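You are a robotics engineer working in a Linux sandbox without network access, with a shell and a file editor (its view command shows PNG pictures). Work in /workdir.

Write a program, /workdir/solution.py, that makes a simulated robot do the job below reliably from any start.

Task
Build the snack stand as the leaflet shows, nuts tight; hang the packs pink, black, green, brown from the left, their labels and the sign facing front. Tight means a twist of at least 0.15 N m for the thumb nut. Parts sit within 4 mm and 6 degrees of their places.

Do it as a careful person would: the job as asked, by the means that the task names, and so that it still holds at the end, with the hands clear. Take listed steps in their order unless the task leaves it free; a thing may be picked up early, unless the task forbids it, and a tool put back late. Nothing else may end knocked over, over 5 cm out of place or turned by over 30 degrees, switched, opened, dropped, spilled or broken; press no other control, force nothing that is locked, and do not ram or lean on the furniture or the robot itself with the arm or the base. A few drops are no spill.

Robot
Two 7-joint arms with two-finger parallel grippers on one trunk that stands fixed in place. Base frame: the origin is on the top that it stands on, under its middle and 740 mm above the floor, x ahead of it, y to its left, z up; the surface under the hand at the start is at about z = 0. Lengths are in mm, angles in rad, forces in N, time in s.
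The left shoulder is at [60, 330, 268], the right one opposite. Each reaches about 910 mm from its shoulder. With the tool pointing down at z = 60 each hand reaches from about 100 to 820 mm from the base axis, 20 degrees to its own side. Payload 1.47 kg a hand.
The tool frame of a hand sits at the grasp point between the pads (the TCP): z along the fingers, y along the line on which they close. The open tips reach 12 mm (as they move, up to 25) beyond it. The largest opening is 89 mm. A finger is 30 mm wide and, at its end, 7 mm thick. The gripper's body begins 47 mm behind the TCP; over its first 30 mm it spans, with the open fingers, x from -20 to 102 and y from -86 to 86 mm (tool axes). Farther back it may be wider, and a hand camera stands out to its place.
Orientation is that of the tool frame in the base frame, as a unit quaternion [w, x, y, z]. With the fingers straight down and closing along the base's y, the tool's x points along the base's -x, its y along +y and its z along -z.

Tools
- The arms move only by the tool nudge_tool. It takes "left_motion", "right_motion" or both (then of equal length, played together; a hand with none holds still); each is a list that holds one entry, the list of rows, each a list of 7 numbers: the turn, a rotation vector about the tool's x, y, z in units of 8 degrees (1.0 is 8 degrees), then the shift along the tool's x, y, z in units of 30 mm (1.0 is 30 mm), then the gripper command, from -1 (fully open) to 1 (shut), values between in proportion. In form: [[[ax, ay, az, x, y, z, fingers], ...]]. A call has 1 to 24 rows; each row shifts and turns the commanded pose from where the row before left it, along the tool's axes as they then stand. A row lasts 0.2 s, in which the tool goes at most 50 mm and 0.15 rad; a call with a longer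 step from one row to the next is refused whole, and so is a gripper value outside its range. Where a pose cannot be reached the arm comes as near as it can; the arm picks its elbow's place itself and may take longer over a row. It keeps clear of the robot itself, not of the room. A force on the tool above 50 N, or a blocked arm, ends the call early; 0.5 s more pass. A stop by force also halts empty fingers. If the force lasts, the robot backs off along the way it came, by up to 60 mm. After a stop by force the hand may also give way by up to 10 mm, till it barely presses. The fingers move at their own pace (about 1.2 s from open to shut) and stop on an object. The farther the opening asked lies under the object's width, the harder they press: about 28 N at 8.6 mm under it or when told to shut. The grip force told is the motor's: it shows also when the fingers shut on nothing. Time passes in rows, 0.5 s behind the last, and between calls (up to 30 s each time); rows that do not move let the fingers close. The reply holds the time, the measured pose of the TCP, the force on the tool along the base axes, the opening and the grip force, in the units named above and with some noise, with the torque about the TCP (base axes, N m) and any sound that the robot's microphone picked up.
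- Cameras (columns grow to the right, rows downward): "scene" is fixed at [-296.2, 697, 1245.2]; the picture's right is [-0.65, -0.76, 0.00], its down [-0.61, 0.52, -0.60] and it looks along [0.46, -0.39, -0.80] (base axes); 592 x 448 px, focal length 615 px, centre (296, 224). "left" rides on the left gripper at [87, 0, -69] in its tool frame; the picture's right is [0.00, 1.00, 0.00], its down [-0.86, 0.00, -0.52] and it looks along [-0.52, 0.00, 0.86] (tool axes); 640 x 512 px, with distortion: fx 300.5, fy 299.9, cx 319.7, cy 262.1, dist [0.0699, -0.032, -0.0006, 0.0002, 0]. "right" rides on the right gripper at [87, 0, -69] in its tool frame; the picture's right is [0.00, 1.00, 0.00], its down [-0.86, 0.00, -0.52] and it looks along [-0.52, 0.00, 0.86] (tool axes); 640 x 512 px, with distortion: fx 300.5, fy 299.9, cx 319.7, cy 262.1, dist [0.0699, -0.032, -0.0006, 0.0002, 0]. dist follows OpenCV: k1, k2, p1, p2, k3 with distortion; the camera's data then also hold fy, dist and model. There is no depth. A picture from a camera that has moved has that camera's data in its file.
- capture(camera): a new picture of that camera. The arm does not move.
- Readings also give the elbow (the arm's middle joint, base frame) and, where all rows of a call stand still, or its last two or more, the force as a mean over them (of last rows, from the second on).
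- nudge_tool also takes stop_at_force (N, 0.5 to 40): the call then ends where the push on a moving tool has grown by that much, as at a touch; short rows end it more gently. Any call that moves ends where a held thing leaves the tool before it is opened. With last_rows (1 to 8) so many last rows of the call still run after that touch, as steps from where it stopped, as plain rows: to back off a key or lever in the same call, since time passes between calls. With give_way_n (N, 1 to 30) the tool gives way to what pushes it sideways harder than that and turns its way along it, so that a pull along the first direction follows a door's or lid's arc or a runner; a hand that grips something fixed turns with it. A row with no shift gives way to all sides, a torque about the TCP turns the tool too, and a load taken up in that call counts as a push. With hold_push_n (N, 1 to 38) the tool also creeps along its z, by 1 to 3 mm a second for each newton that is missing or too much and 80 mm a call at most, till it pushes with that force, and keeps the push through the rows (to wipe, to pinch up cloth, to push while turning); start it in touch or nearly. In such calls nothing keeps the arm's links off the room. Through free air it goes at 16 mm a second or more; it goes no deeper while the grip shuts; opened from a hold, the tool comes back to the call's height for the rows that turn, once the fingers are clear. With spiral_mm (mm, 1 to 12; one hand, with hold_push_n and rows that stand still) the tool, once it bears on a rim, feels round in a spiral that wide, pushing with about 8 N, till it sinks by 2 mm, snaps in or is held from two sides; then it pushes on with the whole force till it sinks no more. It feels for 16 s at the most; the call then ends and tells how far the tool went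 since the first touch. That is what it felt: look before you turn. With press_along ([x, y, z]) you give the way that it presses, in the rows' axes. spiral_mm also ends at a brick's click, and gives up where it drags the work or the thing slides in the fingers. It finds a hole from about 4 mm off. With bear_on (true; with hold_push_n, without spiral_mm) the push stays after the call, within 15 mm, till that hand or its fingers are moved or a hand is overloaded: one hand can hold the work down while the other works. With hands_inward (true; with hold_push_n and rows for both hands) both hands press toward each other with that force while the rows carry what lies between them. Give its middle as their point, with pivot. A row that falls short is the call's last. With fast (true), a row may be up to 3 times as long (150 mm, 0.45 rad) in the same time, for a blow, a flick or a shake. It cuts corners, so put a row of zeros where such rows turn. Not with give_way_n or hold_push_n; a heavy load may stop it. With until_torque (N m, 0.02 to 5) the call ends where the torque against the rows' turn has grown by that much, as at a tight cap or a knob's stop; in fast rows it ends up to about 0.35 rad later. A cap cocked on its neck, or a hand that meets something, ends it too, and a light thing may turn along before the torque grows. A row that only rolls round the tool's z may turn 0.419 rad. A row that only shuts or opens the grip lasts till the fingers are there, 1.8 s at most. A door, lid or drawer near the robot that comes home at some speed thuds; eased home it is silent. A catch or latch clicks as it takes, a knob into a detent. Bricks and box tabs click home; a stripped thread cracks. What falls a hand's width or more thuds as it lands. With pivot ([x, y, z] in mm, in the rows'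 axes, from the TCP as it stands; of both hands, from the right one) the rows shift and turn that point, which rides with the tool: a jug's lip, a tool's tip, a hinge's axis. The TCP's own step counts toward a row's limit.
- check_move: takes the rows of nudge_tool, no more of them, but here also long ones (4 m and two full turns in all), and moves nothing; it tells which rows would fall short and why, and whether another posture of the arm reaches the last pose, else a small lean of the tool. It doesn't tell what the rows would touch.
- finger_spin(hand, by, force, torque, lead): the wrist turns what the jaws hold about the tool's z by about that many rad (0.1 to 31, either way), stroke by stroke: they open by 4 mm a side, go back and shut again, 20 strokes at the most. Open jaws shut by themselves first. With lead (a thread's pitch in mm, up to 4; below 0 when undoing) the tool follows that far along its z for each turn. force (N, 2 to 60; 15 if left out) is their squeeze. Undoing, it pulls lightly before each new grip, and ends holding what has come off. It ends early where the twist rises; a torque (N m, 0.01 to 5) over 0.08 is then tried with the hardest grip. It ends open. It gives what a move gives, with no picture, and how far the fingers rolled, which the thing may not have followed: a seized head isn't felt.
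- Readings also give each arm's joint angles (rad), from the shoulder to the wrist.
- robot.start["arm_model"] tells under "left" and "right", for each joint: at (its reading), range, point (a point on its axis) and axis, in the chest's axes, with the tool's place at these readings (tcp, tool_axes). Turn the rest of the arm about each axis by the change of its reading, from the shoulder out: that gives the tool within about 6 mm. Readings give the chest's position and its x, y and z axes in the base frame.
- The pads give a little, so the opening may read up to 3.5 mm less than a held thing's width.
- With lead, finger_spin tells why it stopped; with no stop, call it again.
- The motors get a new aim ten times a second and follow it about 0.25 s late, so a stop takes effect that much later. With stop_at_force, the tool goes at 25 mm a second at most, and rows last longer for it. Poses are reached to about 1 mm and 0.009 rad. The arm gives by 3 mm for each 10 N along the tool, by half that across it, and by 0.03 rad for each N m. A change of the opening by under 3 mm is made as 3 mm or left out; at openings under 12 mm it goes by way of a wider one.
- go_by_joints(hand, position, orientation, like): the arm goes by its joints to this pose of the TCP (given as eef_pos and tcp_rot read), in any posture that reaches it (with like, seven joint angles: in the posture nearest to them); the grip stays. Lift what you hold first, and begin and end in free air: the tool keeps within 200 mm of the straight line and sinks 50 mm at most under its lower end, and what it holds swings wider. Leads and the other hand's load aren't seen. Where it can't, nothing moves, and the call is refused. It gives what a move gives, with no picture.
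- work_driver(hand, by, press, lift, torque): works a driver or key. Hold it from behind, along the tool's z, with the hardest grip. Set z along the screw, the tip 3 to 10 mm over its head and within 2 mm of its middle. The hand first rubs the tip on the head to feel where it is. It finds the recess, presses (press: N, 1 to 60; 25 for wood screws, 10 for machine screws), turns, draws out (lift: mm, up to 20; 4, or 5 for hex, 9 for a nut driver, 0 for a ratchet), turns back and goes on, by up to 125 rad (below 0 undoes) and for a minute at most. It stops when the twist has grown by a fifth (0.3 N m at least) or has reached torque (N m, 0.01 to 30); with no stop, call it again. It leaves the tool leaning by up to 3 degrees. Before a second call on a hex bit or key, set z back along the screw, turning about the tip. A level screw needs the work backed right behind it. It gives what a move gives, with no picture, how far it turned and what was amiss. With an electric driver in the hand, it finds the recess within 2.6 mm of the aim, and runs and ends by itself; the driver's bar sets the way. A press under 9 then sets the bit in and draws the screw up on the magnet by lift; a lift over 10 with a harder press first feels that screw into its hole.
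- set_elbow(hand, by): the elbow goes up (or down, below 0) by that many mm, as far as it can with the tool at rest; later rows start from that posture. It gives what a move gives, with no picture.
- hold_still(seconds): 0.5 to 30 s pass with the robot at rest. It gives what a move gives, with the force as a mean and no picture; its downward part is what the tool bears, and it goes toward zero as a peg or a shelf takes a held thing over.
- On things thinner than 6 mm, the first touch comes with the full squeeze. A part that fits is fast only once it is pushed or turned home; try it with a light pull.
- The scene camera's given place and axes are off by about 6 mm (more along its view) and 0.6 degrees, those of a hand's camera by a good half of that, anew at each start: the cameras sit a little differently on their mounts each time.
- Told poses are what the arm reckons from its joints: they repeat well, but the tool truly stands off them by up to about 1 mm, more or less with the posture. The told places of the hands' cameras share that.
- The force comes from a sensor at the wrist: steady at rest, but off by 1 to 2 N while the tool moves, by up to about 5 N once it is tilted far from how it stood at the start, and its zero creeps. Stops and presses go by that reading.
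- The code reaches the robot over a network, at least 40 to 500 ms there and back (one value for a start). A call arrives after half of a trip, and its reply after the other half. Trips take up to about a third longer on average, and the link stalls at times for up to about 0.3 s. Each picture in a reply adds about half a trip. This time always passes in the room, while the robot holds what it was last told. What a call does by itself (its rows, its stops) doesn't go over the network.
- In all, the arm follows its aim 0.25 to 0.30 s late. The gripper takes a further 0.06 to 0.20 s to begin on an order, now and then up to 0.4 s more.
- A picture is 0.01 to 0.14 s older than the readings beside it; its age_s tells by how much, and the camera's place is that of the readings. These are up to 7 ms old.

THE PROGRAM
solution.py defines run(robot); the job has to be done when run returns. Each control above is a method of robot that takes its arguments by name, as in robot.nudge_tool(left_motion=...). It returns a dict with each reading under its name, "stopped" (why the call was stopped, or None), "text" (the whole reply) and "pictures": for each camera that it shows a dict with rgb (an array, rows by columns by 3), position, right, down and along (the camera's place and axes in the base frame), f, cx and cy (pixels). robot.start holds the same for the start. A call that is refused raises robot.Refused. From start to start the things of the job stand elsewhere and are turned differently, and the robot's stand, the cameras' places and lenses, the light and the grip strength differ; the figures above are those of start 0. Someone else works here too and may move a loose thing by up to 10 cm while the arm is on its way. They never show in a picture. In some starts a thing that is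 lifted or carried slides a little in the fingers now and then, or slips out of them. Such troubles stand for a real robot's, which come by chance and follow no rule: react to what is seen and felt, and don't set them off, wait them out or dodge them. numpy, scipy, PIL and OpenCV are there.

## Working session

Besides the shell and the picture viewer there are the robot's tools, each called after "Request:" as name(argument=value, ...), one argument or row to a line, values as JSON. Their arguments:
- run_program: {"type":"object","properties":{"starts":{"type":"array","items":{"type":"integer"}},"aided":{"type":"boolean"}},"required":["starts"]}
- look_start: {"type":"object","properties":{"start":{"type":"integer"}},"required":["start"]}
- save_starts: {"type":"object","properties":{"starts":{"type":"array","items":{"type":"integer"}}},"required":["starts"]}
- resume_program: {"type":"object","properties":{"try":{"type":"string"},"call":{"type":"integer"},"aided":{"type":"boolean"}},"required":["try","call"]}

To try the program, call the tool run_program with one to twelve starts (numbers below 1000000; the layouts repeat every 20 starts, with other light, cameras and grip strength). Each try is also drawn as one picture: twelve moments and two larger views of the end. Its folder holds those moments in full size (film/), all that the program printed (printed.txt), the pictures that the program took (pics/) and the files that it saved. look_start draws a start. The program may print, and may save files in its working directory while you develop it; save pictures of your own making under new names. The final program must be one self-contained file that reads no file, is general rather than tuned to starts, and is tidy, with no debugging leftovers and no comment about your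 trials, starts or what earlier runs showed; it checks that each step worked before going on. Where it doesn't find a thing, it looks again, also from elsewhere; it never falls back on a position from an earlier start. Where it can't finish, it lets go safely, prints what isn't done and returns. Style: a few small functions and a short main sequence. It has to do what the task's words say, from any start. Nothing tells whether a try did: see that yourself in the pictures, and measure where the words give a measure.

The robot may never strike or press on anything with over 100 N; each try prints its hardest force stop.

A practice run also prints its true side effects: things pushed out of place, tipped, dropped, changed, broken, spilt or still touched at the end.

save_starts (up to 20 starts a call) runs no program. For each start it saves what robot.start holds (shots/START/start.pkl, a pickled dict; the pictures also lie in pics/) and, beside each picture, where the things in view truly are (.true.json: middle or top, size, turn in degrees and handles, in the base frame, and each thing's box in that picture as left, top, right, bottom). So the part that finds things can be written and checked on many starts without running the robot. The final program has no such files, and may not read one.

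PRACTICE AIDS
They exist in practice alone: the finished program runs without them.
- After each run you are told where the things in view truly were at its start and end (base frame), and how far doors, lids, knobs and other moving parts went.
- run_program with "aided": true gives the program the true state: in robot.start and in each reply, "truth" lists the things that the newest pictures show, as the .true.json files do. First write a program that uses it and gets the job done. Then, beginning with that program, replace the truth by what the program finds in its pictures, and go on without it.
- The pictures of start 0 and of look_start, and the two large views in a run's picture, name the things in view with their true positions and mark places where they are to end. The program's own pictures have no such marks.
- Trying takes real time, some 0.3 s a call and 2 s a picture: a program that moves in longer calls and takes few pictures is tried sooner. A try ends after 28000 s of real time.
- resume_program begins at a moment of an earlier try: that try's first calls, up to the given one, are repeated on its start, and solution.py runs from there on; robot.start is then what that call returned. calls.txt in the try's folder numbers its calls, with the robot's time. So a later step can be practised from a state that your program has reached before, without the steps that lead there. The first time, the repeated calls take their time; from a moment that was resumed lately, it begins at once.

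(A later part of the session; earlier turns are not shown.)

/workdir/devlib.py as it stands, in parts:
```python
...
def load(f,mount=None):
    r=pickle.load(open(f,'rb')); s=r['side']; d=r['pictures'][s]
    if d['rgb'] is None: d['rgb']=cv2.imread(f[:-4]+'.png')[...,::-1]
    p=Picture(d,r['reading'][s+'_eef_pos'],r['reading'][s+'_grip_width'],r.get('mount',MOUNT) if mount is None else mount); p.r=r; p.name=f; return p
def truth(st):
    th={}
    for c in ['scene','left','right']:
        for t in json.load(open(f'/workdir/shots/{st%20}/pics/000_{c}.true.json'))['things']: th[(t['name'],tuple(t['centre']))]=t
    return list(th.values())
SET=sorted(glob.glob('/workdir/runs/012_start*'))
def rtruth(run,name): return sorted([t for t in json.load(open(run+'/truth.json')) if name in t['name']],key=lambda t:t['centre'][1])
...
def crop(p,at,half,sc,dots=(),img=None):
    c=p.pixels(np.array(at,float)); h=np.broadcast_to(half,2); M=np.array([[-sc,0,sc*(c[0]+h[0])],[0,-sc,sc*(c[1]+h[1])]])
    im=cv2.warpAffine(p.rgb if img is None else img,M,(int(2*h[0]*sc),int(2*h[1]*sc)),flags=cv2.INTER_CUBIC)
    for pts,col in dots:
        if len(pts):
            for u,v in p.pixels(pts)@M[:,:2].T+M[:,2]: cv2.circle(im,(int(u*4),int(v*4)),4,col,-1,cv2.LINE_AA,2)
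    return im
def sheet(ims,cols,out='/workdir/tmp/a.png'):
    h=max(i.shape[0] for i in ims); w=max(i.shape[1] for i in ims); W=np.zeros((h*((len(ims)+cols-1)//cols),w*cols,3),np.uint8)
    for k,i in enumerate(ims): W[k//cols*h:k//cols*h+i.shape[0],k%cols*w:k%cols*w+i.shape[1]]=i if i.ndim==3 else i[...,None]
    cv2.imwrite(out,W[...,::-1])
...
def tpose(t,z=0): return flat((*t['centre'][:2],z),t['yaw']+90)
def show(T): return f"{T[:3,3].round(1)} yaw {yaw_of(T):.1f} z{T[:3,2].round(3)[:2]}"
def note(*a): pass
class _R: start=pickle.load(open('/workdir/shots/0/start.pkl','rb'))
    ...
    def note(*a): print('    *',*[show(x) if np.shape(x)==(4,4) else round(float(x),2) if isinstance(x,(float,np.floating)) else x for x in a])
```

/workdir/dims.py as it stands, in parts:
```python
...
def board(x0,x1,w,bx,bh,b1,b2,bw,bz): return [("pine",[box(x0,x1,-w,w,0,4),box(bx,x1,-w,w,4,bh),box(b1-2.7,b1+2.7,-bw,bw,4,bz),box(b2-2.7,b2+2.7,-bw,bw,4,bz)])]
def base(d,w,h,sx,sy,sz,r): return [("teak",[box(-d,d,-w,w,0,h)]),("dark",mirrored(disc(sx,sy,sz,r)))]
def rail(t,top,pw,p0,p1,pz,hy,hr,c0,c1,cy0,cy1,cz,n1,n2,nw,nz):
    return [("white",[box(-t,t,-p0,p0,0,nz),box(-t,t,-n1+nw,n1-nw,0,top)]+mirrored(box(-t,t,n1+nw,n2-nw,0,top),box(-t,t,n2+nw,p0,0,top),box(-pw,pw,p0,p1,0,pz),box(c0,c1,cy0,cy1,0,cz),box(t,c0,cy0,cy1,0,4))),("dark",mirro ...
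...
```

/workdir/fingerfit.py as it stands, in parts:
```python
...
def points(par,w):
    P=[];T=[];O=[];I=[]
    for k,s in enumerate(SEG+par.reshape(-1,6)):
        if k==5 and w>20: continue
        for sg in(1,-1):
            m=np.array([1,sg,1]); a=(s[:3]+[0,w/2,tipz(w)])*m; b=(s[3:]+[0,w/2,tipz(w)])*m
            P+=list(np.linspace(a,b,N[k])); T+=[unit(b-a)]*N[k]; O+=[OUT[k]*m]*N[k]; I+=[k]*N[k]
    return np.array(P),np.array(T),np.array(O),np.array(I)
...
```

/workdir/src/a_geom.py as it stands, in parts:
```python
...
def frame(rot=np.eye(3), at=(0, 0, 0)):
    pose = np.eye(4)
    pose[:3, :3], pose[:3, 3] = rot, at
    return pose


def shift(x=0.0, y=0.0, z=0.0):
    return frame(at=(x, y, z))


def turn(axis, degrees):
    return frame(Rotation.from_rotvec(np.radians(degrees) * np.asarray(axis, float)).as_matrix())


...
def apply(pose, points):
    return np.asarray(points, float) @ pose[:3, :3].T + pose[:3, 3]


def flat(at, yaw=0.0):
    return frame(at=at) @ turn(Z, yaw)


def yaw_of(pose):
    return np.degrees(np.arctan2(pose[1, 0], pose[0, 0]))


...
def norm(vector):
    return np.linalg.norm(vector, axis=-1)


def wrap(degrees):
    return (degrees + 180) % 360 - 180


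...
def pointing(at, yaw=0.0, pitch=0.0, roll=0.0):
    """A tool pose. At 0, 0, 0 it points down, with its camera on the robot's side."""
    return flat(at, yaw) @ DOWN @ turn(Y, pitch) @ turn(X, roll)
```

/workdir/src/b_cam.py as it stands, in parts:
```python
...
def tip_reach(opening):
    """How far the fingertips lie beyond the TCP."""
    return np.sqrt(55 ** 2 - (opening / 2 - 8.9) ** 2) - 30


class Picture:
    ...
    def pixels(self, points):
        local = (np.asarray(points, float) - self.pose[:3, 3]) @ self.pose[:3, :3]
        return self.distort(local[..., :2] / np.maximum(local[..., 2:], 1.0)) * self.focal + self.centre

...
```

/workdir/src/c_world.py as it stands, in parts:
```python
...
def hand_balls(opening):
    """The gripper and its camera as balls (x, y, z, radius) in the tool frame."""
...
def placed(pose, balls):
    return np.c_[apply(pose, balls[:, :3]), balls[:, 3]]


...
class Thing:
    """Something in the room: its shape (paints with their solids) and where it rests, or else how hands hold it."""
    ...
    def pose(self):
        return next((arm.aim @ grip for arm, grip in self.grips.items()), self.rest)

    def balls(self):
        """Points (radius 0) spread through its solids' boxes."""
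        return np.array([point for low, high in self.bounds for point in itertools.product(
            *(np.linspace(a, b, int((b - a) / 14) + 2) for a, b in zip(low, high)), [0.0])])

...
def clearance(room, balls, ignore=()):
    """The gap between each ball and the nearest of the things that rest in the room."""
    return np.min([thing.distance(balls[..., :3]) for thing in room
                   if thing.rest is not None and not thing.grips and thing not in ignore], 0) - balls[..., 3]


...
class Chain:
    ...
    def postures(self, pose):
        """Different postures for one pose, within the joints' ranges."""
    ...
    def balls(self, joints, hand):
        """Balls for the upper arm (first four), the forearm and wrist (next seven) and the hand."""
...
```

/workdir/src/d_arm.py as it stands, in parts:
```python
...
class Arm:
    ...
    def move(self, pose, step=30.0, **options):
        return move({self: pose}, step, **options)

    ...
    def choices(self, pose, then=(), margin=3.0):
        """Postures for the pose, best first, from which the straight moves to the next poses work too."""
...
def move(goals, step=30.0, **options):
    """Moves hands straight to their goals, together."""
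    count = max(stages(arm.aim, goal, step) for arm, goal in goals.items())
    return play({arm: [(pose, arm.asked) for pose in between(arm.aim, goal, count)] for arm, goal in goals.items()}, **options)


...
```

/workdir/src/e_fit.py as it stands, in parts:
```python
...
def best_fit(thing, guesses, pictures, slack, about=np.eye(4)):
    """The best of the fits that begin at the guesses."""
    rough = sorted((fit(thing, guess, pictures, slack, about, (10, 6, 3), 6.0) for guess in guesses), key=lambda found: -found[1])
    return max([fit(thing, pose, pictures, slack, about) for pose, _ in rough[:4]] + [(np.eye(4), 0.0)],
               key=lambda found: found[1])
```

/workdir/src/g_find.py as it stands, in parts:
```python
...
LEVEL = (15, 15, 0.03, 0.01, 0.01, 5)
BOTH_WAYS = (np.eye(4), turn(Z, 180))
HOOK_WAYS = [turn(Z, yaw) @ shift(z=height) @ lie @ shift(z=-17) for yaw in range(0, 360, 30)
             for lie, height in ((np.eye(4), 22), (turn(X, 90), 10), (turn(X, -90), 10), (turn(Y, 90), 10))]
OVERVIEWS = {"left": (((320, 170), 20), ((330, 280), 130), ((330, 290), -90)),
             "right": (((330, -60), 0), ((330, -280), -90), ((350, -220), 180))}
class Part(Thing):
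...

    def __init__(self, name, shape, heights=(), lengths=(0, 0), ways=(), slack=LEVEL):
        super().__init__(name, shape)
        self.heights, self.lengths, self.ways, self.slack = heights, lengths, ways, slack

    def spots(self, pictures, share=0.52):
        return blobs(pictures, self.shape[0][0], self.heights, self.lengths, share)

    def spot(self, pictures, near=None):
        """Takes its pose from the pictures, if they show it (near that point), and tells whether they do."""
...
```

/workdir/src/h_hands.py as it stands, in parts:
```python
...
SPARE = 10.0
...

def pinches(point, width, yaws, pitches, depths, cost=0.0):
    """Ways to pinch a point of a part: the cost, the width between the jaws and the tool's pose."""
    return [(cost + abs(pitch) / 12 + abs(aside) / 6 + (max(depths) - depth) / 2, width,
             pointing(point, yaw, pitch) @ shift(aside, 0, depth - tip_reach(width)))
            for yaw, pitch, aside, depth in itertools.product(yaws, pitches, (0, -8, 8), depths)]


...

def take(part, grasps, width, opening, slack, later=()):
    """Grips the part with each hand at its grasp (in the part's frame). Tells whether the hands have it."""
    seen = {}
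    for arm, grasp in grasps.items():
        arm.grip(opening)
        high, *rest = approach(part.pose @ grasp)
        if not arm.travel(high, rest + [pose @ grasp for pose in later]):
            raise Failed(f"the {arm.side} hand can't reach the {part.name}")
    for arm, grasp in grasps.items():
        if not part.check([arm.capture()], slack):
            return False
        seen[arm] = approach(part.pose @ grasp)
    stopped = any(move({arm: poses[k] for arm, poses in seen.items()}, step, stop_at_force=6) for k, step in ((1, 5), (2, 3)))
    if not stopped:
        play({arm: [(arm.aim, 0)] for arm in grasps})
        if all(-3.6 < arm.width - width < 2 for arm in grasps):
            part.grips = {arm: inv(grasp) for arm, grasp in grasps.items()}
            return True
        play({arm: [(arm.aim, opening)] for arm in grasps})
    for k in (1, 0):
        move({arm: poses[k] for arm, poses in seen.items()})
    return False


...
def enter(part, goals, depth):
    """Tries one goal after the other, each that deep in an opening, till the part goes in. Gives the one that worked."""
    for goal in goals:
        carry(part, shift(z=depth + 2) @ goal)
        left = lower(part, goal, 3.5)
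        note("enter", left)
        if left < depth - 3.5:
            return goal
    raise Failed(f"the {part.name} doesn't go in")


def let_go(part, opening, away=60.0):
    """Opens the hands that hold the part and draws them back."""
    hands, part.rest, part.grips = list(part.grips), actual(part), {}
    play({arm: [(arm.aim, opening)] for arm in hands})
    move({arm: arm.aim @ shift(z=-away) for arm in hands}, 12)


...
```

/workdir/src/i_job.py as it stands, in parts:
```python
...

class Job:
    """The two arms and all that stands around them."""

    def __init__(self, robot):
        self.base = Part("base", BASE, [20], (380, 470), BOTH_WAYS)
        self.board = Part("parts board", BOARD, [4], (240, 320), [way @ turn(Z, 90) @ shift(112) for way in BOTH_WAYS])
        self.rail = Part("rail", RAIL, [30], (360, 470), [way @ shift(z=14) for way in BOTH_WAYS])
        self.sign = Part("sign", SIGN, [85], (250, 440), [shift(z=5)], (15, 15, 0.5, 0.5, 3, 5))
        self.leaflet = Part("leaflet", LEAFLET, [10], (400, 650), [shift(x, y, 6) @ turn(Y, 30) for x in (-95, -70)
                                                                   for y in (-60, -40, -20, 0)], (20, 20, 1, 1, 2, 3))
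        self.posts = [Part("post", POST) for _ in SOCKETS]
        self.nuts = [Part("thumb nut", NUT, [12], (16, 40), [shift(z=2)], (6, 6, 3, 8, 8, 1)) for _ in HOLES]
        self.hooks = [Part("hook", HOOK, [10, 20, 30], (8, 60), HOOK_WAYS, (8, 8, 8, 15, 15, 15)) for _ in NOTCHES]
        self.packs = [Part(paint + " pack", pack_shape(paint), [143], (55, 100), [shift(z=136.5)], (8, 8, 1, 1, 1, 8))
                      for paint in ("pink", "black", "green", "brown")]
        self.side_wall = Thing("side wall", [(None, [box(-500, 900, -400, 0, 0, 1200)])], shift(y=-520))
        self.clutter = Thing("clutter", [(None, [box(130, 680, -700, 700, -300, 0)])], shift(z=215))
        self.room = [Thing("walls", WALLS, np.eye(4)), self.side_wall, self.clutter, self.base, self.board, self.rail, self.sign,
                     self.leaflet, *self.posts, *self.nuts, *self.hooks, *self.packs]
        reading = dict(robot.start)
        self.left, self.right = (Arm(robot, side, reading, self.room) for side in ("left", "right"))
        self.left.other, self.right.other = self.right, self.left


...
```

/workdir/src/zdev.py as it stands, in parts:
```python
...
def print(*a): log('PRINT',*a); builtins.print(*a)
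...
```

```bash
cd /workdir
for d in runs/012_start* runs/015_start112; do echo $d $(ls -lrt --time-style=full-iso $d/*.pkl | awk '{print substr($7,1,8)}' | sed -n '1p;$p') $(tail -1 $d/calls.txt); done; nproc; ps aux --sort=-%cpu | head -5
```

```text
runs/012_start100 11:40:41 11:43:50 64 103.5 s capture
runs/012_start101 11:41:02 11:44:23 64 123.0 s capture
runs/012_start102 11:40:41 11:44:11 64 122.4 s capture
runs/012_start103 11:41:00 11:44:19 59 121.8 s capture
runs/012_start104 11:40:41 11:44:02 59 115.9 s capture
runs/012_start109 11:40:40 11:44:05 61 117.2 s capture
runs/012_start114 11:41:01 11:44:17 64 115.6 s capture
runs/012_start117 11:41:03 11:43:52 57 106.1 s capture
runs/015_start112 12:04:03 12:08:06 78 128.2 s nudge_tool
2
USER       PID %CPU %MEM    VSZ   RSS TTY      STAT START   TIME COMMAND
root         1  0.2  0.3  65340 13256 ?        S<Ll 10:42   0:26 /process_api --firecracker-init --addr 0.0.0.0:2024 --max-ws-buffer-size 32768 --block-local-connections --log-vsock-port 5002 --control-vsock-port 5001 --listen-vsock-port 2024 --tcp-readiness-only --auth-required
root      1824  0.2  0.0      0     0 ?        I    11:25   0:17 [kdamond.0]
root      2786  0.0  0.0      0     0 ?        I    11:53   0:00 [kworker/1:0-events_power_efficient]
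```

```bash
cd /workdir && python - <<'E'
p='/workdir/src/h_hands.py'
s=open(p).read()
a=s.index('def pinches'); b=s.index('def take(')
s=s[:a]+'''def pinches(point, width, yaws, pitches, depths):
    """Ways to pinch a point of a part: the cost, the width between the jaws and the tool's pose."""
    return [(abs(aside) / 6 + (max(depths) - depth) / 2.5, width,
             pointing(point, yaw, pitch) @ shift(aside, 0, depth - tip_reach(width)))
            for yaw, pitch, aside, depth in itertools.product(yaws, pitches, (0, -9, 9), depths)]


def awkwardness(room, part, tools, width):
    """For each tool pose at a part, a cost for its lean and the open hand's lack of room; infinite where it won't do."""
    others, hand = [thing for thing in room if thing is not part and thing.name != "clutter"], hand_balls(width + SPARE)
    lean = np.degrees(np.arccos(np.clip(-tools[:, 2, 2], -1, 1)))
    costs = np.where((lean < 57) & (np.abs(tools[:, 2, 1]) < 0.55), lean / 12, np.inf)
    for height in (-0.5, 5, 12, 25, 45, 70):
        left = np.isfinite(costs)
        centres = np.einsum("nij,kj->nki", tools[left, :3, :3], hand[:, :3]) + tools[left, None, :3, 3] + height * Z
        gaps = clearance(others, np.dstack([centres, np.tile(hand[:, 3], (len(centres), 1))])).min(1)
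        costs[left] += np.where(gaps > (2 if height > 0 else 0.9), 0.3 * np.maximum(0, 5 - gaps) * (height > 0), np.inf)
    return costs


def approach(pose):
    """The poses by which a hand comes to a grasp: high over it, just short of it, and there."""
    return shift(z=max(45, 98 - pose[2, 3])) @ pose, shift(z=25) @ pose, pose


def plan_grasp(arm, part, goals):
    """The best grasp with which the arm can bring the part to one of the goals: the grasp, its width and that goal."""
    def reaches(tool):
        key = tuple(np.round(tool[:3] / (0.1, 0.1, 0.1, 200)).flat)
        if key not in known:
            known[key] = len(arm.choices(approach(tool)[0], approach(tool)[1:])) > 0
        return known[key]

    costs, widths, grasps = map(np.array, zip(*part.grasps))
    tools, known = part.rest @ grasps, {}
    for width in set(widths):
        costs[widths == width] += awkwardness(arm.room, part, tools[widths == width], width)
    for missed in part.misses:
        costs += 6 * (np.einsum("nij,ij->n", tools[:, :3, :3], missed[:3, :3]) > 2.5)
    for k in np.argsort(costs)[:np.isfinite(costs).sum()]:
        ends = awkwardness(arm.room, part, np.array(goals) @ grasps[k], widths[k])
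        for j in np.argsort(ends, kind="stable")[:np.isfinite(ends).sum()]:
            if reaches(tools[k]) and reaches(goals[j] @ grasps[k]):
                return grasps[k], widths[k], goals[j]
    return None


'''+s[b:]
s=s.replace("if left < depth - 3.5:","if left < depth / 2:")
s=s.replace('''def let_go(part, opening, away=60.0):
    """Opens the hands that hold the part and draws them back."""''','''def let_go(part, opening, away=60 * Z):
    """Opens the hands that hold the part and draws them away."""''').replace("move({arm: arm.aim @ shift(z=-away) for arm in hands}, 12)","move({arm: frame(at=away) @ arm.aim for arm in hands}, 12)")
open(p,'w').write(s)
p='/workdir/src/g_find.py'
s=open(p).read()
s=s.replace("self.heights, self.lengths, self.ways, self.slack = heights, lengths, ways, slack","self.heights, self.lengths, self.ways, self.slack = heights, lengths, ways, slack\n        self.grasps, self.misses, self.fitted = grasps, [], False").replace("ways=(), slack=LEVEL):","ways=(), slack=LEVEL, grasps=()):")
s=s.replace("(turn(Y, 90), 10))]","(turn(Y, 90), 10), (turn(X, 180), 16))]")
open(p,'w').write(s)
p='/workdir/src/i_job.py'
s=open(p).read()
s=s.replace("(6, 6, 3, 8, 8, 1)) for _ in HOLES]","(6, 6, 3, 8, 8, 1), NUT_GRASPS) for _ in HOLES]").replace("(8, 8, 8, 15, 15, 15)) for _ in NOTCHES]","(8, 8, 8, 15, 15, 15), HOOK_GRASPS) for _ in NOTCHES]")
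s=s.replace('''class Job:''','''def spares_prong(width, tool):
    x, _, z = apply(inv(tool), (0, 0, 7.9))
    return abs(x) > 19 or z > tip_reach(width) + 4


NUT_GRASPS = pinches((0, 0, 6), 25.6, range(0, 360, 20), range(-48, 49, 12), (4.3, 3, 1.5))
HOOK_GRASPS = pinches((0, 0, 25), 16.6, (0, 180), range(-135, 136, 15), (9, 5.5, 2)) + [
    grasp for grasp in pinches((0, 0, 25), 14.6, (90, -90), range(-135, 136, 15), (9, 5.5, 2)) if spares_prong(*grasp[1:])]


class Job:''')
open(p,'w').write(s)
E
cat > tmp/t.py <<'E'
from devlib import *
for st in range(20):
    print(st,[(t['centre'][2],t['yaw'],t['tilt'],t['foot_top_z']) for t in truth(st) if t['name']=='hook' and (t['tilt'] or t['centre'][2] not in(26,27,20,16))],[(t['tilt']) for t in truth(st) if 'nut' in t['name']])
E
./py tmp/t.py | sed 's/\.0//g'
```

```text
0 [(30, -175, 90, [0, 60])] [0, 0]
1 [(30, 12, 90, [0, 60])] [0, 0]
2 [(26, -89, 1, [10, 42])] [0, 0]
3 [(9, 160, 90, [0, 17])] [0, 0]
4 [(24, -38, 19, [0, 48]), (9, 11, 90, [0, 17])] [0, 0]
5 [(9, 112, 90, [0, 17]), (30, -39, 90, [0, 60])] [0, 0]
6 [] [11, 0]
7 [] [0, 10]
8 [] [0, 0]
9 [(13, -109, 90, [4, 21]), (26, -98, 1, [10, 42])] [11, 11]
10 [] [0, 0]
11 [(30, 2, 90, [0, 60])] [0]
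12 [] [0, 0]
13 [(9, -17, 90, [0, 17])] [13, 0]
14 [(9, -165, 90, [0, 17])] [0, 0]
15 [(9, 157, 90, [0, 17])] [13, 0]
16 [] [11, 0]
17 [(23, 178, 17, [0, 47])] [11, 0]
18 [] [11, 0]
19 [] [0, 0]
```

```bash
cd /workdir && cat >> devlib.py <<'E'
def layout(st,rng=None):
    """a Job whose things stand as in the saved start, with posts and rail already built"""
    class R: start=pickle.load(open(f'/workdir/shots/{st}/start.pkl','rb'))
    job=Job(R); T=truth(st); g=lambda n:[t for t in T if n in t['name']]
    job.base.rest=tpose(g('stand base')[0]); 
    ps=g('post'); job.board.rest=flat(np.mean([p['centre'] for p in ps],0)*(1,1,0),wrap(2*(ps[0]['yaw']+90))/2)
    job.sign.rest=tpose(g('stand sign')[0],5); job.clutter.rest=shift(z=58)
    job.leaflet.rest=flat((job.board.rest[0,3]+60,job.board.rest[1,3]+20,6))@turn(Y,30)
    for p,S in zip(job.posts,SOCKETS): p.rest=job.base.rest@S@shift(z=-30)
    job.rail.rest=job.base.rest@shift(22.5,0,178)
    for p,n in zip(job.packs,('pink','spiral','green','chocolate')):
        if g(n): p.rest=tpose(g(n)[0],136.5); p.rest=flat(p.rest[:3,3],wrap(2*yaw_of(p.rest))/2)
    job.side_wall.rest=shift(y=min(-520,np.mean([p.rest[1,3] for p in job.packs if p.rest is not None])-200))
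    for p,t in zip(job.nuts,g('nut')): p.rest=flat(t['centre'])@shift(z=-6)
    for p,t in zip(job.hooks,g('hook')):
        z=t['centre'][2]; lie=np.eye(4) if t['tilt']<45 else turn(Y,90) if z>25 else turn(X,90*(1 if rng is None else rng.choice([-1,1])))
        yaw=t['yaw']+90 if rng is None or z in(26,27) else rng.uniform(0,360)
        p.rest=flat(t['centre'],yaw)@lie@shift(22,0,-15.3)
    for a in (job.left,job.right):
        side=np.sign(a.chain.points[0][1]); P=pointing((160,330*side,600),-120*side); q=a.chain.postures(P); q=q[np.abs(q[:,2]).argmin()]
        a.reading[a.side+'_joint angles']=q
    return job
E
cat > tmp/t.py <<'E'
from devlib import *
def lean(T): return round(np.degrees(np.arccos(np.clip(-T[2,2],-1,1))))
rng=np.random.default_rng(0)
for st in range(int(sys.argv[1]),20,2):
    job=layout(st,rng); out=[]; t0=time.time()
    block=[job.board.rest@shift(z=36)@turn(Z,y) for y in range(0,360,30)]
    for p in job.nuts:
        if p.rest is None: continue
        o=[]
        for post in job.posts:
            r=plan_grasp(job.left,p,[post.rest@shift(z=186)@turn(Z,y) for y in range(0,360,20)])
            o.append(r and lean(p.rest@r[0]))
        out.append(f'N{o}'); p.rest=None
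    for p,N in zip(job.hooks,NOTCHES):
        r=plan_grasp(job.left,p,[job.rail.rest@N]); k='d'
        if not r: r=plan_grasp(job.left,p,block); k='S'
        out.append(f"z{p.rest[2,3]:.0f}{k}:"+(f"{lean(p.rest@r[0])}/{lean(r[2]@r[0])}w{r[1]:.0f}" if r else 'NONE'))
    print(st,*out,f'{time.time()-t0:.0f}s',flush=True)
E
(./py tmp/t.py 0 > tmp/o0 2>&1 & ./py tmp/t.py 1 > tmp/o1 2>&1; wait); sort -n tmp/o0 tmp/o1
```

```text
0 N[24, 24] N[12, 12] z12d:0/0w15 z8S:NONE z5d:0/0w15 z5S:NONE 13s
1 N[24, 24] N[12, 12] z12d:0/0w15 z12d:0/0w15 z8S:NONE z1d:0/0w15 27s
2 N[0, 12] N[0, 12] z1d:15/15w15 z11d:0/0w15 z11d:0/0w15 z1S:15/15w15 11s
3 N[12, 12] N[0, 0] z9d:45/45w15 z12d:0/0w15 z11d:0/0w15 z11d:0/0w15 16s
4 N[12, 12] N[0, 0] z9d:0/0w15 z9S:NONE z5d:15/15w15 z11d:0/0w15 15s
5 N[24, 24] N[24, 24] z9S:NONE z12d:15/15w15 z8S:NONE z11d:0/0w15 33s
6 N[0, 0] N[24, 24] z12d:0/0w15 z12d:0/0w15 z11d:0/0w15 z11d:0/0w15 24s
7 N[24, 24] N[24, 24] z12d:0/0w15 z5d:0/0w15 z11d:0/0w15 z1d:0/0w15 29s
8 N[12, 12] N[0, 12] z5d:0/0w15 z12d:0/0w15 z5d:15/15w15 z11d:0/0w15 18s
9 N[24, 24] N[12, 12] z5d:0/0w15 z12d:0/0w15 z13S:NONE z11d:0/0w15 19s
10 N[24, 24] N[24, 24] z12d:0/0w15 z12d:0/0w15 z11d:0/0w15 z11d:0/0w15 32s
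11 N[24, 24] z5d:0/0w15 z1d:15/15w15 z11d:0/0w15 z8S:NONE 18s
12 N[12, 12] N[12, 12] z12d:0/0w15 z12d:0/0w15 z11d:0/0w15 z11d:0/0w15 20s
13 N[24, 24] N[24, 24] z12d:0/0w15 z9S:NONE z5d:0/0w15 z11d:0/0w15 28s
14 N[24, 24] N[12, 12] z5S:15/15w17 z1d:0/0w15 z9S:45/45w15 z11d:0/0w15 28s
15 N[12, 12] N[12, 12] z12S:0/0w17 z1d:0/0w15 z9S:NONE z5S:0/0w17 15s
16 N[12, 12] N[0, 0] z5d:0/0w15 z12d:0/0w15 z11d:0/0w15 z11d:0/0w15 13s
17 N[12, 12] N[12, 12] z8S:30/30w17 z12d:0/0w15 z11d:0/0w15 z1d:0/0w15 17s
18 N[0, 0] N[12, 12] z5d:15/15w15 z12d:0/0w15 z11d:0/0w15 z11d:0/0w15 11s
19 N[12, 12] N[12, 12] z5d:0/0w15 z12d:15/15w15 z5S:30/30w17 z11d:0/0w15 16s
```

```bash
cd /workdir && python - <<'E'
p='/workdir/src/h_hands.py'
s=open(p).read()
s=s.replace("(0, -9, 9), depths)]","(0, -6, 6, -11, 11), depths)]")
open(p,'w').write(s)
p='/workdir/src/g_find.py'
s=open(p).read()
a=s.index('HOOK_WAYS'); b=s.index('OVERVIEWS =')
s=s[:a]+'''HOOK_LIES = [turn(Z, yaw) @ shift(z=height) @ lie @ shift(z=-15.3) for yaw in range(0, 360, 30) for lie, height in (
    (np.eye(4), 15.3), (turn(X, 90), 8.3), (turn(X, -90), 8.3), (turn(Y, 90), 7.3), (turn(X, 180), 15.3))]
'''+s[b:]
open(p,'w').write(s)
p='/workdir/src/i_job.py'
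s=open(p).read()
s=s.replace("HOOK_WAYS","[shift(z=2 + 3 * (lie[2, 2] > 0.5)) @ lie for lie in HOOK_LIES]").replace("(9, 5.5, 2)","(9, 6, 3)")
open(p,'w').write(s)
E
cat > tmp/t.py <<'E'
from devlib import *
def lean(T): return round(np.degrees(np.arccos(np.clip(-T[2,2],-1,1))))
rng=np.random.default_rng(0)
for st in range(int(sys.argv[1]),20,2):
    job=layout(st,rng); out=[]; t0=time.time()
    block=[job.board.rest@shift(z=36)@lie for lie in HOOK_LIES]
    for p in job.nuts: p.rest=None
    for p,N in zip(job.hooks,NOTCHES):
        if p.rest[2,2]>0.9 and p.rest[2,3]>10 and st!=15: continue
        o=f"| z{p.rest[2,3]:.0f},{p.rest[2,2]:.0f},{p.rest[2,0]:.0f}"; keep=p.rest
        for n in range(4):
            for k,goals in zip('dUL',([job.rail.rest@N],[g for g in block if g[2,2]>0.9],[g for g in block if g[1,2]>0.8])):
                r=plan_grasp(job.left,p,goals)
                if r: break
            o+=' '+k+(f"{lean(p.rest@r[0])}/{lean(r[2]@r[0])}w{r[1]:.0f}" if r else 'NONE')
            if not r or k=='d': break
            p.rest=r[2]
        p.rest=keep; out.append(o)
    print(st,*out,f'{time.time()-t0:.0f}s',flush=True)
E
(./py tmp/t.py 0 > tmp/o0 2>&1 & ./py tmp/t.py 1 > tmp/o1 2>&1; wait); sort -n tmp/o0 tmp/o1
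```

```text
0 | z8,0,-1 L0/0w17 U45/45w17 d0/0w15 | z5,1,0 d0/0w15 | z5,1,0 LNONE 3s
1 | z8,0,-1 LNONE | z1,1,0 d0/0w15 1s
2 | z1,1,0 d30/30w15 | z1,1,0 U15/15w15 d0/0w15 2s
3 | z9,0,0 d45/45w15 0s
4 | z9,1,0 d0/0w15 | z9,0,0 LNONE | z5,1,0 d15/15w15 1s
5 | z9,0,0 LNONE | z8,0,-1 LNONE 0s
6 0s
7 | z5,1,0 d0/0w15 | z1,1,0 d0/0w15 1s
8 | z5,1,0 d0/0w15 | z5,1,0 d30/30w15 1s
9 | z5,1,0 d0/0w15 | z13,0,0 LNONE 1s
10 0s
11 | z5,1,0 d0/0w15 | z1,1,0 d15/15w15 | z8,0,-1 L0/0w17 U45/45w17 d0/0w15 3s
12 0s
13 | z9,0,0 L15/15w15 d45/45w15 | z5,1,0 d0/0w15 1s
14 | z5,1,0 U15/15w17 d0/0w15 | z1,1,0 d0/0w15 | z9,0,0 U45/45w15 d0/0w15 3s
15 | z12,1,0 U0/0w17 d0/0w15 | z1,1,0 d0/0w15 | z9,0,0 L0/0w15 d45/45w15 | z5,1,0 U0/0w17 d0/0w15 4s
16 | z5,1,0 d0/0w15 1s
17 | z8,1,0 U15/15w17 d0/0w15 | z1,1,0 d0/0w15 2s
18 | z5,1,0 d15/15w15 1s
19 | z5,1,0 d0/0w15 | z5,1,0 U45/45w17 d0/0w15 2s
```

```bash
cd /workdir && cat > tmp/t2.py <<'E'
from devlib import *
ims=[]
for st,at in ((100,(379,285,20)),(101,(366,368,20)),(104,(355,175,9)),(109,(402,316,13)),(102,(502,127,16)),(117,(484,341,16))):
    run=f'runs/012_start{st}'
    ps=[load(f) for f in glob.glob(run+'/hook*.pkl')]
    p=min(ps,key=lambda p:norm(p.pixels(np.array(at,float))-(320,180)))
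    ims.append(crop(p,at,100,2))
sheet(ims,3)
E
./py tmp/t2.py
```

```text
(no output)
```

View /workdir/tmp/a.png

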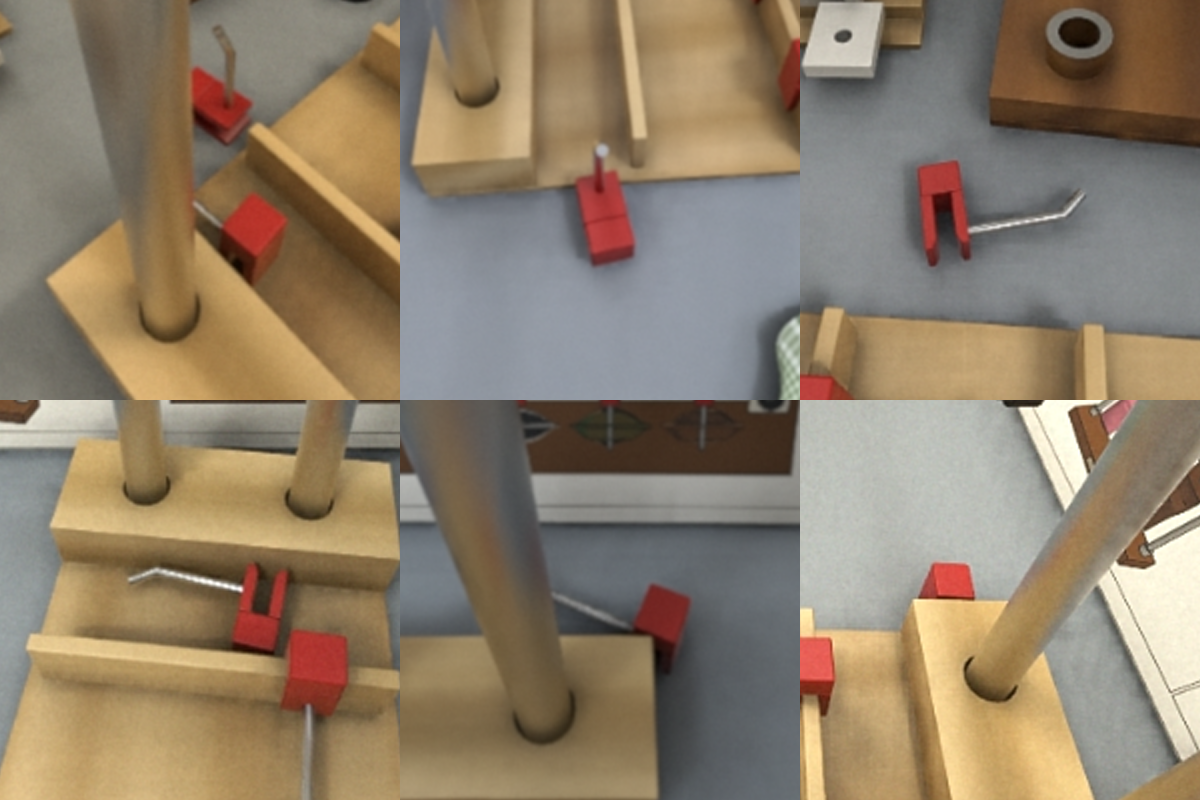

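```bash
cd /workdir && python - <<'E'
p='/workdir/src/h_hands.py'
s=open(p).read()
a=s.index('def pinches'); b=s.index('def awkwardness')
s=s[:a]+'''def pinches(height, face, width, yaws, pitches, spared=()):
    """Ways to pinch a part about a height on its z, by a face (half width, half height): cost, width and the tool's pose."""
    patch = np.array(list(itertools.product(np.linspace(-face[0], face[0], 9), [0], np.linspace(-face[1], face[1], 9))))
    found = []
    for pitch, aside, depth in itertools.product(pitches, range(-12, 13, 4), np.arange(-4.5, 10, 1.5)):
        pad = pointing((0, 0, 0), 0, pitch) @ shift(aside, 0, depth)
        x, _, z = apply(inv(pad), patch).T
        share = np.mean((np.abs(x) < 14) & (z < 0))
        if share > 0.25 and all(abs(x) > 19 or z > 3 for x, _, z in (apply(inv(pad), (0, 0, up - height)) for up in spared)):
            found += [(1 / share + abs(aside) / 10, width, flat(height * Z, yaw) @ pad @ shift(z=-tip_reach(width))) for yaw in yaws]
    return found


'''+s[b:]
s=s.replace('''        left = np.isfinite(costs)
        centres''','''        left = np.isfinite(costs)
        if not left.any():
            break
        centres''')
open(p,'w').write(s)
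p='/workdir/src/i_job.py'
s=open(p).read()
a=s.index('def spares_prong'); b=s.index('class Job')
s=s[:a]+'''NUT_GRASPS = pinches(6, (3.5, 5.5), 25.6, range(0, 360, 20), range(-36, 37, 12))
HOOK_GRASPS = (pinches(24, (7, 6.5), 16.6, (0, 180), range(-135, 136, 15))
               + pinches(23, (8, 7.5), 14.6, (90, -90), range(-135, 136, 15), [7.9]))


'''+s[b:]
open(p,'w').write(s)
E
cat > tmp/poses.py <<'E'
from devlib import *
from devlib import _R
out={}
for run in SET:
    st=int(run[-3:])%20; job=Job(_R); out[st]=[]
    for k in range(4):
        ps=[load(f) for f in sorted(glob.glob(run+f'/hook{k}_*.pkl'))]
        if not ps: continue
        h=job.hooks[k]; t=min(rtruth(run,'hook'),key=lambda t:sum(norm(p.pixels(np.array(t['centre'],float))-(320,180)) for p in ps))
        sp=min(h.spots(ps,0.3),key=lambda s:norm(s[:2,3]-t['centre'][:2]))
        ok=h.spot(ps,sp[:3,3]); print(st,t['centre'],t['tilt'],ok and apply(h.rest,(-22,0,15.3)).round(1))
        if ok: out[st].append(h.rest)
pickle.dump(out,open('tmp/hookposes.pkl','wb'))
E
time ./py tmp/poses.py | paste - - - -| sed 's/\.0//g'
```

```text
0 [340, 254, 30] 90 [340.  253.8  29.4]	0 [379, 285, 20] 0 False	0 [324, 371, 20] 0 [323.7 370.8  19.4]	0 [255, 378, 27] 0 [254.8 377.9  26.3]
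1 [394, 174, 16] 0 [393.  174.9  14.2]	1 [260, 248, 27] 0 [259.8 248.5  24.4]	1 [256, 312, 27] 0 [255.8 312.5  24.5]	1 [366, 368, 30] 90 [364.7 368.5  27.1]
2 [502, 127, 16] 0 False	2 [375, 142, 26] 1 [374.3 141.7  24.6]	2 [300, 143, 26] 0 [299.5 143.6  25.3]	2 [415, 250, 16] 0 [414.7 250.1  14.3]
3 [311, 246, 27] 0 [311.7 245.7  26.2]	3 [386, 255, 26] 0 [386.4 254.7  25.5]	3 [378, 318, 26] 0 [378.4 318.3  26.1]	3 [202, 369, 9] 90 [202.9 368.7   8.3]
4 [355, 175, 9] 90 [353.9 176.3   8.6]	4 [384, 246, 26] 0 [383.7 246.4  25.5]	4 [257, 275, 20] 0 [257.1 274.3  18.9]	4 [394, 334, 24] 19 [393.6 333.5  22.1]
9 [348, 283, 26] 1 False	9 [273, 291, 27] 0 [274.3 290.9  25.9]	9 [401, 317, 13] 90 False	9 [281, 358, 20] 0 [281. 359.  18.]
14 [269, 201, 16] 0 [269.8 201.2  15.1]	14 [325, 243, 26] 0 [326.3 242.8  26.1]	14 [241, 336, 20] 0 False	14 [312, 367, 9] 90 [312.6 365.5   9.4]
17 [407, 215, 23] 17 [407.4 214.4  21.1]	17 [301, 239, 27] 0 [301.8 239.   25.4]	17 [377, 302, 26] 0 [377.6 301.8  25.3]	
real	0m32.757s
user	0m32.366s
sys	0m0.900s
```

```bash
cd /workdir && cat > src/j_small.py <<'E'


# ---------------------------------------------------------------- nuts and hooks

def settle(job, part):
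    """Sets a small part down on what lies right under it: pictures tell its height less well than its place."""
    gaps = []
    for ground in (job.walls, job.board, job.base):
        points, (low, high) = apply(inv(ground.rest) @ part.rest, part.balls()[:, None, :3]), ground.bounds.swapaxes(0, 1)
        gaps += list((points - high)[((points > low) & (points < high))[..., :2].all(-1), 2])
    part.rest = shift(z=-min((gap for gap in gaps if abs(gap) < 3.8), default=0)) @ part.rest


def round_up(job, parts, pictures):
    """Gives those of some like parts that are not yet fitted the best places at which the pictures show such a thing."""
    loose, sample = [part for part in parts if not part.fitted], parts[0]
    fits = [best_fit(sample, [spot @ way for way in sample.ways], pictures, sample.slack) for spot in sample.spots(pictures, 0.3)
            if all(norm(spot[:3, 3] - decoy) > 12 for decoy in sample.decoys)]
    places = []
    for pose, score in sorted(fits, key=lambda found: -found[1]):
        if score > 0.25 and pose[2, 3] < 70 and all(norm((pose - other)[:3] @ sample.core) > 13 for other in places):
            places.append(pose)
    note("round up", *[(np.round(pose[:3] @ sample.core), round(score, 2)) for pose, score in sorted(fits, key=lambda found: -found[1])[:7]])
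    for part, place in itertools.zip_longest(loose, places[:len(loose)]):
        part.rest = place
E
python - <<'E'
p='/workdir/src/i_job.py'
s=open(p).read()
s=s.replace('''self.room = [Thing("walls", WALLS, np.eye(4)), self.side_wall''','''self.walls = Thing("walls", WALLS, np.eye(4))
        self.room = [self.walls, self.side_wall''')
open(p,'w').write(s)
E
cat > tmp/t.py <<'E'
from devlib import *
def lean(T): return round(np.degrees(np.arccos(np.clip(-T[2,2],-1,1))))
rng=np.random.default_rng(1); real=pickle.load(open('tmp/hookposes.pkl','rb'))
for st in range(int(sys.argv[1]),20,2):
    job=layout(st,rng); out=[]; t0=time.time()
    block=[job.board.rest@shift(z=36)@lie for lie in HOOK_LIES]
    for p in job.hooks:
        c=apply(p.rest,(-22,0,15.3)); p.real=False
        for r in real.get(st,[]):
            if norm(apply(r,(-22,0,15.3))-c)<8: p.rest=r; p.real=True
        if not p.real and not 25<c[2]<28:
            for k in range(100):
                if clearance([job.board,job.base],placed(shift(z=4)@p.rest,p.balls())).min()>0.5: break
                p.rest=frame(at=c)@turn(Z,rng.uniform(0,360))@frame(at=-c)@p.rest
        settle(job,p)
    for p in job.nuts:
        if p.rest is None: continue
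        settle(job,p)
        r=plan_grasp(job.left,p,[job.posts[1].rest@shift(z=186)@turn(Z,y) for y in range(0,360,20)])
        out.append(f'N{r and lean(p.rest@r[0])}'); p.rest=None
    for p,N in zip(job.hooks,NOTCHES):
        o=f"| z{p.rest[2,3]:.0f}{'r'*p.real},{p.rest[2,2]:.0f},{p.rest[2,0]:.0f}"; keep=p.rest
        for n in range(4):
            for k,goals in zip('dUL',([job.rail.rest@N],[g for g in block if g[2,2]>0.9],[g for g in block if g[1,2]>0.8])):
                r=plan_grasp(job.left,p,goals)
                if r: break
            o+=' '+k+(f"{lean(p.rest@r[0])}/{lean(r[2]@r[0])}c{[g[0] for g in p.grasps if np.allclose(g[2],r[0])][0]:.1f}" if r else 'NONE')
            if not r or k=='d': break
            p.rest=r[2]
        p.rest=keep; out.append(o)
    print(st,*out,f'{time.time()-t0:.0f}s',flush=True)
E
(./py tmp/t.py 0 > tmp/o0 2>&1 & ./py tmp/t.py 1 > tmp/o1 2>&1; wait); sort -n tmp/o0 tmp/o1 | sed 's/,1,0//g;s/,1,-0//g; s/d0\/0c/d/g'
```

```text
0 N24 N12 | z11r d1.0 | z7r,-0,-1 L1/0c1.3 U45/45c2.9 d1.0 | z4r d1/0c2.2 | z4 d15/15c2.8 42s
1 N24 N12 | z11r d1/0c1.0 | z11r d1/0c1.0 | z8r,-0,-1 U46/45c2.9 d1.0 | z0r d1/0c1.0 62s
2 N12 N12 | z0r d15/15c3.0 | z11r d1/0c1.0 | z11r d2/0c1.0 | z0 LNONE 31s
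3 N12 N0 | z9r,0,-0 d45/45c3.0 | z11r d1/0c1.0 | z11r d1/0c1.0 | z11r d1/0c1.0 36s
4 N12 N0 | z3r d23/15c2.0 | z8r,0,0 L4/0c1.6 d45/45c2.6 | z4r d1.0 | z11r d1/0c1.0 37s
5 N24 N24 | z12,0,0 d45/45c2.1 | z11 d1.4 | z7,0,-1 L0/0c1.8 U45/45c2.9 d1.0 | z11 d1.0 78s
6 N0 N24 | z11 d1.0 | z11 d1.0 | z11 d1.0 | z11 d1.0 58s
7 N24 N24 | z11 d1.0 | z4 d4.2 | z11 d1.0 | z0 d1.4 66s
8 N12 N12 | z5 d1.0 | z11 d1.0 | z4 d1.5 | z11 d1.0 44s
9 N12 N12 | z4r d2/0c1.0 | z11r d1.0 | z12,0,0 LNONE | z11 d1.0 47s
10 N24 N24 | z11 d1.0 | z11 d1.0 | z11 d1.0 | z11 d1.0 77s
11 N24 | z4 d15/15c1.0 | z0 d15/15c1.0 | z11 d1.0 | z7,0,-1 L0/0c1.5 d45/45c4.3 48s
12 N12 N12 | z11 d1.0 | z11 d1.0 | z11 d1.0 | z11 d1.0 48s
13 N24 N24 | z11 d1.0 | z8,0,0 LNONE | z5 d1.0 | z11 d1.0 83s
14 N24 N12 | z5 d15/15c1.0 | z0r d1/0c2.1 | z8r,0,-0 d43/45c2.4 | z11r d1/0c1.0 59s
15 N12 N12 | z11 d1.0 | z4 d2.4 | z8,0,0 L0/0c3.4 d45/45c2.6 | z4 d15/15c3.1 37s
16 N12 N0 | z4 d2.6 | z11 d1.0 | z11 d1.0 | z11 d1.0 41s
17 N12 N12 | z2r d1/15c3.5 | z11r d1/0c1.0 | z11r d1.0 | z0 d1.5 41s
18 N12 N12 | z4 d15/15c1.0 | z11 d1.0 | z11 d1.0 | z11 d1.0 29s
19 N12 N12 | z4 d2.2 | z11 d1.4 | z5 d2.6 | z11 d1.0 40s
```

```bash
cd /workdir
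python - <<'E'
p='/workdir/src/h_hands.py'
s=open(p).read()
a=s.index('    for k in np.argsort(costs)[:np.isfinite(costs).sum()]:'); b=s.index('def take(')
s=s[:a]+'''    for k in filter(lambda k: reaches(tools[k]), np.argsort(costs)[:np.isfinite(costs).sum()]):
        ends = awkwardness(arm.room, part, np.array(goals) @ grasps[k], widths[k])
        for j in np.argsort(ends, kind="stable")[:np.isfinite(ends).sum()]:
            if reaches(goals[j] @ grasps[k]):
                return grasps[k], widths[k], goals[j]
    return None


'''+s[b:]
open(p,'w').write(s)
E
cat > tmp/t2.py <<'E'
from devlib import *
import cProfile,pstats
def lean(T): return round(np.degrees(np.arccos(np.clip(-T[2,2],-1,1))))
for st,at,lies in ((9,(402,316,13),(1,2)),(2,(502,127,16),(0,)),(13,(346,240,9),(1,2))):
    job=layout(st); h=min(job.hooks,key=lambda h:norm(apply(h.rest,(-22,0,15.3))-at))
    t=[t for t in truth(st) if t['name']=='hook' and norm(np.array(t['centre'])-at)<3][0]
    print(st,t,show(job.board.rest),show(job.base.rest),show(job.leaflet.rest))
    for p in job.nuts: p.rest=None
    block=[job.board.rest@shift(z=36)@lie for lie in HOOK_LIES]
    for lie in lies:
        for dy in (0,90,180,270):
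            h.rest=flat(at,t['yaw']+dy)@(np.eye(4),turn(X,90),turn(X,-90))[lie]@shift(22,0,-15.3); settle(job,h)
            gap=clearance([job.board,job.base],placed(shift(z=4)@h.rest,h.balls())).min()
            if gap<-1: continue
            r=plan_grasp(job.left,h,[g for g in block if g[1,2]>0.8 or g[2,2]>0.9])
            print('  ',lie,dy,round(gap,1),h.rest[:3,0],h.rest[:3,2],r and (lean(h.rest@r[0]),r[1]))
job=layout(10); pr=cProfile.Profile(); pr.enable()
r=plan_grasp(job.left,job.nuts[0],[job.posts[1].rest@shift(z=186)@turn(Z,y) for y in range(0,360,20)])
pr.disable(); pstats.Stats(pr).sort_stats('cumtime').print_stats(8); print(len(NUT_GRASPS),len(HOOK_GRASPS))
E
./py tmp/t2.py | grep -v "^$" | cut -c1-260
```

```text
9 {'name': 'hook', 'centre': [402.0, 316.0, 13.0], 'size': [17.0, 60.0, 31.0], 'yaw': -109.0, 'tilt': 90, 'foot_top_z': [4.0, 21.0]} [438.5 306.    0. ] yaw -6.0 z[0. 0.] [244. -26.   0.] yaw -1.0 z[0. 0.] [498.5 326.    6. ] yaw 0.0 z[0.5 0. ]
   1 0 1.5 [-0.33 -0.95  0.  ] [-0.95  0.33  0.  ] None
   2 0 2.2 [-0.33 -0.95  0.  ] [ 0.95 -0.33  0.  ] None
2 {'name': 'hook', 'centre': [502.0, 127.0, 16.0], 'size': [17.0, 60.0, 31.0], 'yaw': 158.0, 'tilt': 0, 'foot_top_z': [0.0, 31.0]} [462. 175.   0.] yaw 0.0 z[0. 0.] [ 281. -133.    0.] yaw 2.0 z[0. 0.] [522. 195.   6.] yaw 0.0 z[0.5 0. ]
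   0 90 3.1 [-0.37 -0.93  0.  ] [0. 0. 1.] (0, np.float64(14.6))
   0 270 10.6 [0.37 0.93 0.  ] [0. 0. 1.] (0, np.float64(14.6))
13 {'name': 'hook', 'centre': [346.0, 240.0, 9.0], 'size': [17.0, 60.0, 31.0], 'yaw': -17.0, 'tilt': 90, 'foot_top_z': [0.0, 17.0]} [412. 325.   0.] yaw 0.0 z[0. 0.] [239.   5.   0.] yaw -3.0 z[0. 0.] [472. 345.   6.] yaw 0.0 z[0.5 0. ]
   1 0 7.8 [ 0.96 -0.29  0.  ] [-0.29 -0.96  0.  ] (0, np.float64(14.6))
   1 180 4.0 [-0.96  0.29  0.  ] [0.29 0.96 0.  ] (15, np.float64(14.6))
   1 270 3.4 [-0.29 -0.96  0.  ] [-0.96  0.29  0.  ] (0, np.float64(14.6))
   2 0 9.7 [ 0.96 -0.29  0.  ] [0.29 0.96 0.  ] (0, np.float64(14.6))
   2 90 -0.7 [0.29 0.96 0.  ] [-0.96  0.29  0.  ] None
   2 180 4.0 [-0.96  0.29  0.  ] [-0.29 -0.96  0.  ] (15, np.float64(14.6))
         954264 function calls in 8.771 seconds
   Ordered by: cumulative time
   List reduced from 177 to 8 due to restriction <8>
   ncalls  tottime  percall  cumtime  percall filename:lineno(function)
        1    0.003    0.003    8.771    8.771 /workdir/src/h_hands.py:47(plan_grasp)
        2    0.049    0.025    8.071    4.035 /workdir/src/h_hands.py:27(awkwardness)
       27    0.014    0.001    7.917    0.293 /workdir/src/c_world.py:121(clearance)
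      516    2.237    0.004    7.848    0.015 /workdir/src/c_world.py:112(distance)
    10619    4.679    0.000    4.679    0.000 {method 'reduce' of 'numpy.ufunc' objects}
     2911    0.002    0.000    2.449    0.001 {method 'max' of 'numpy.ndarray' objects}
      536    0.004    0.000    1.588    0.003 /workdir/src/a_geom.py:59(norm)
7164 3666
```

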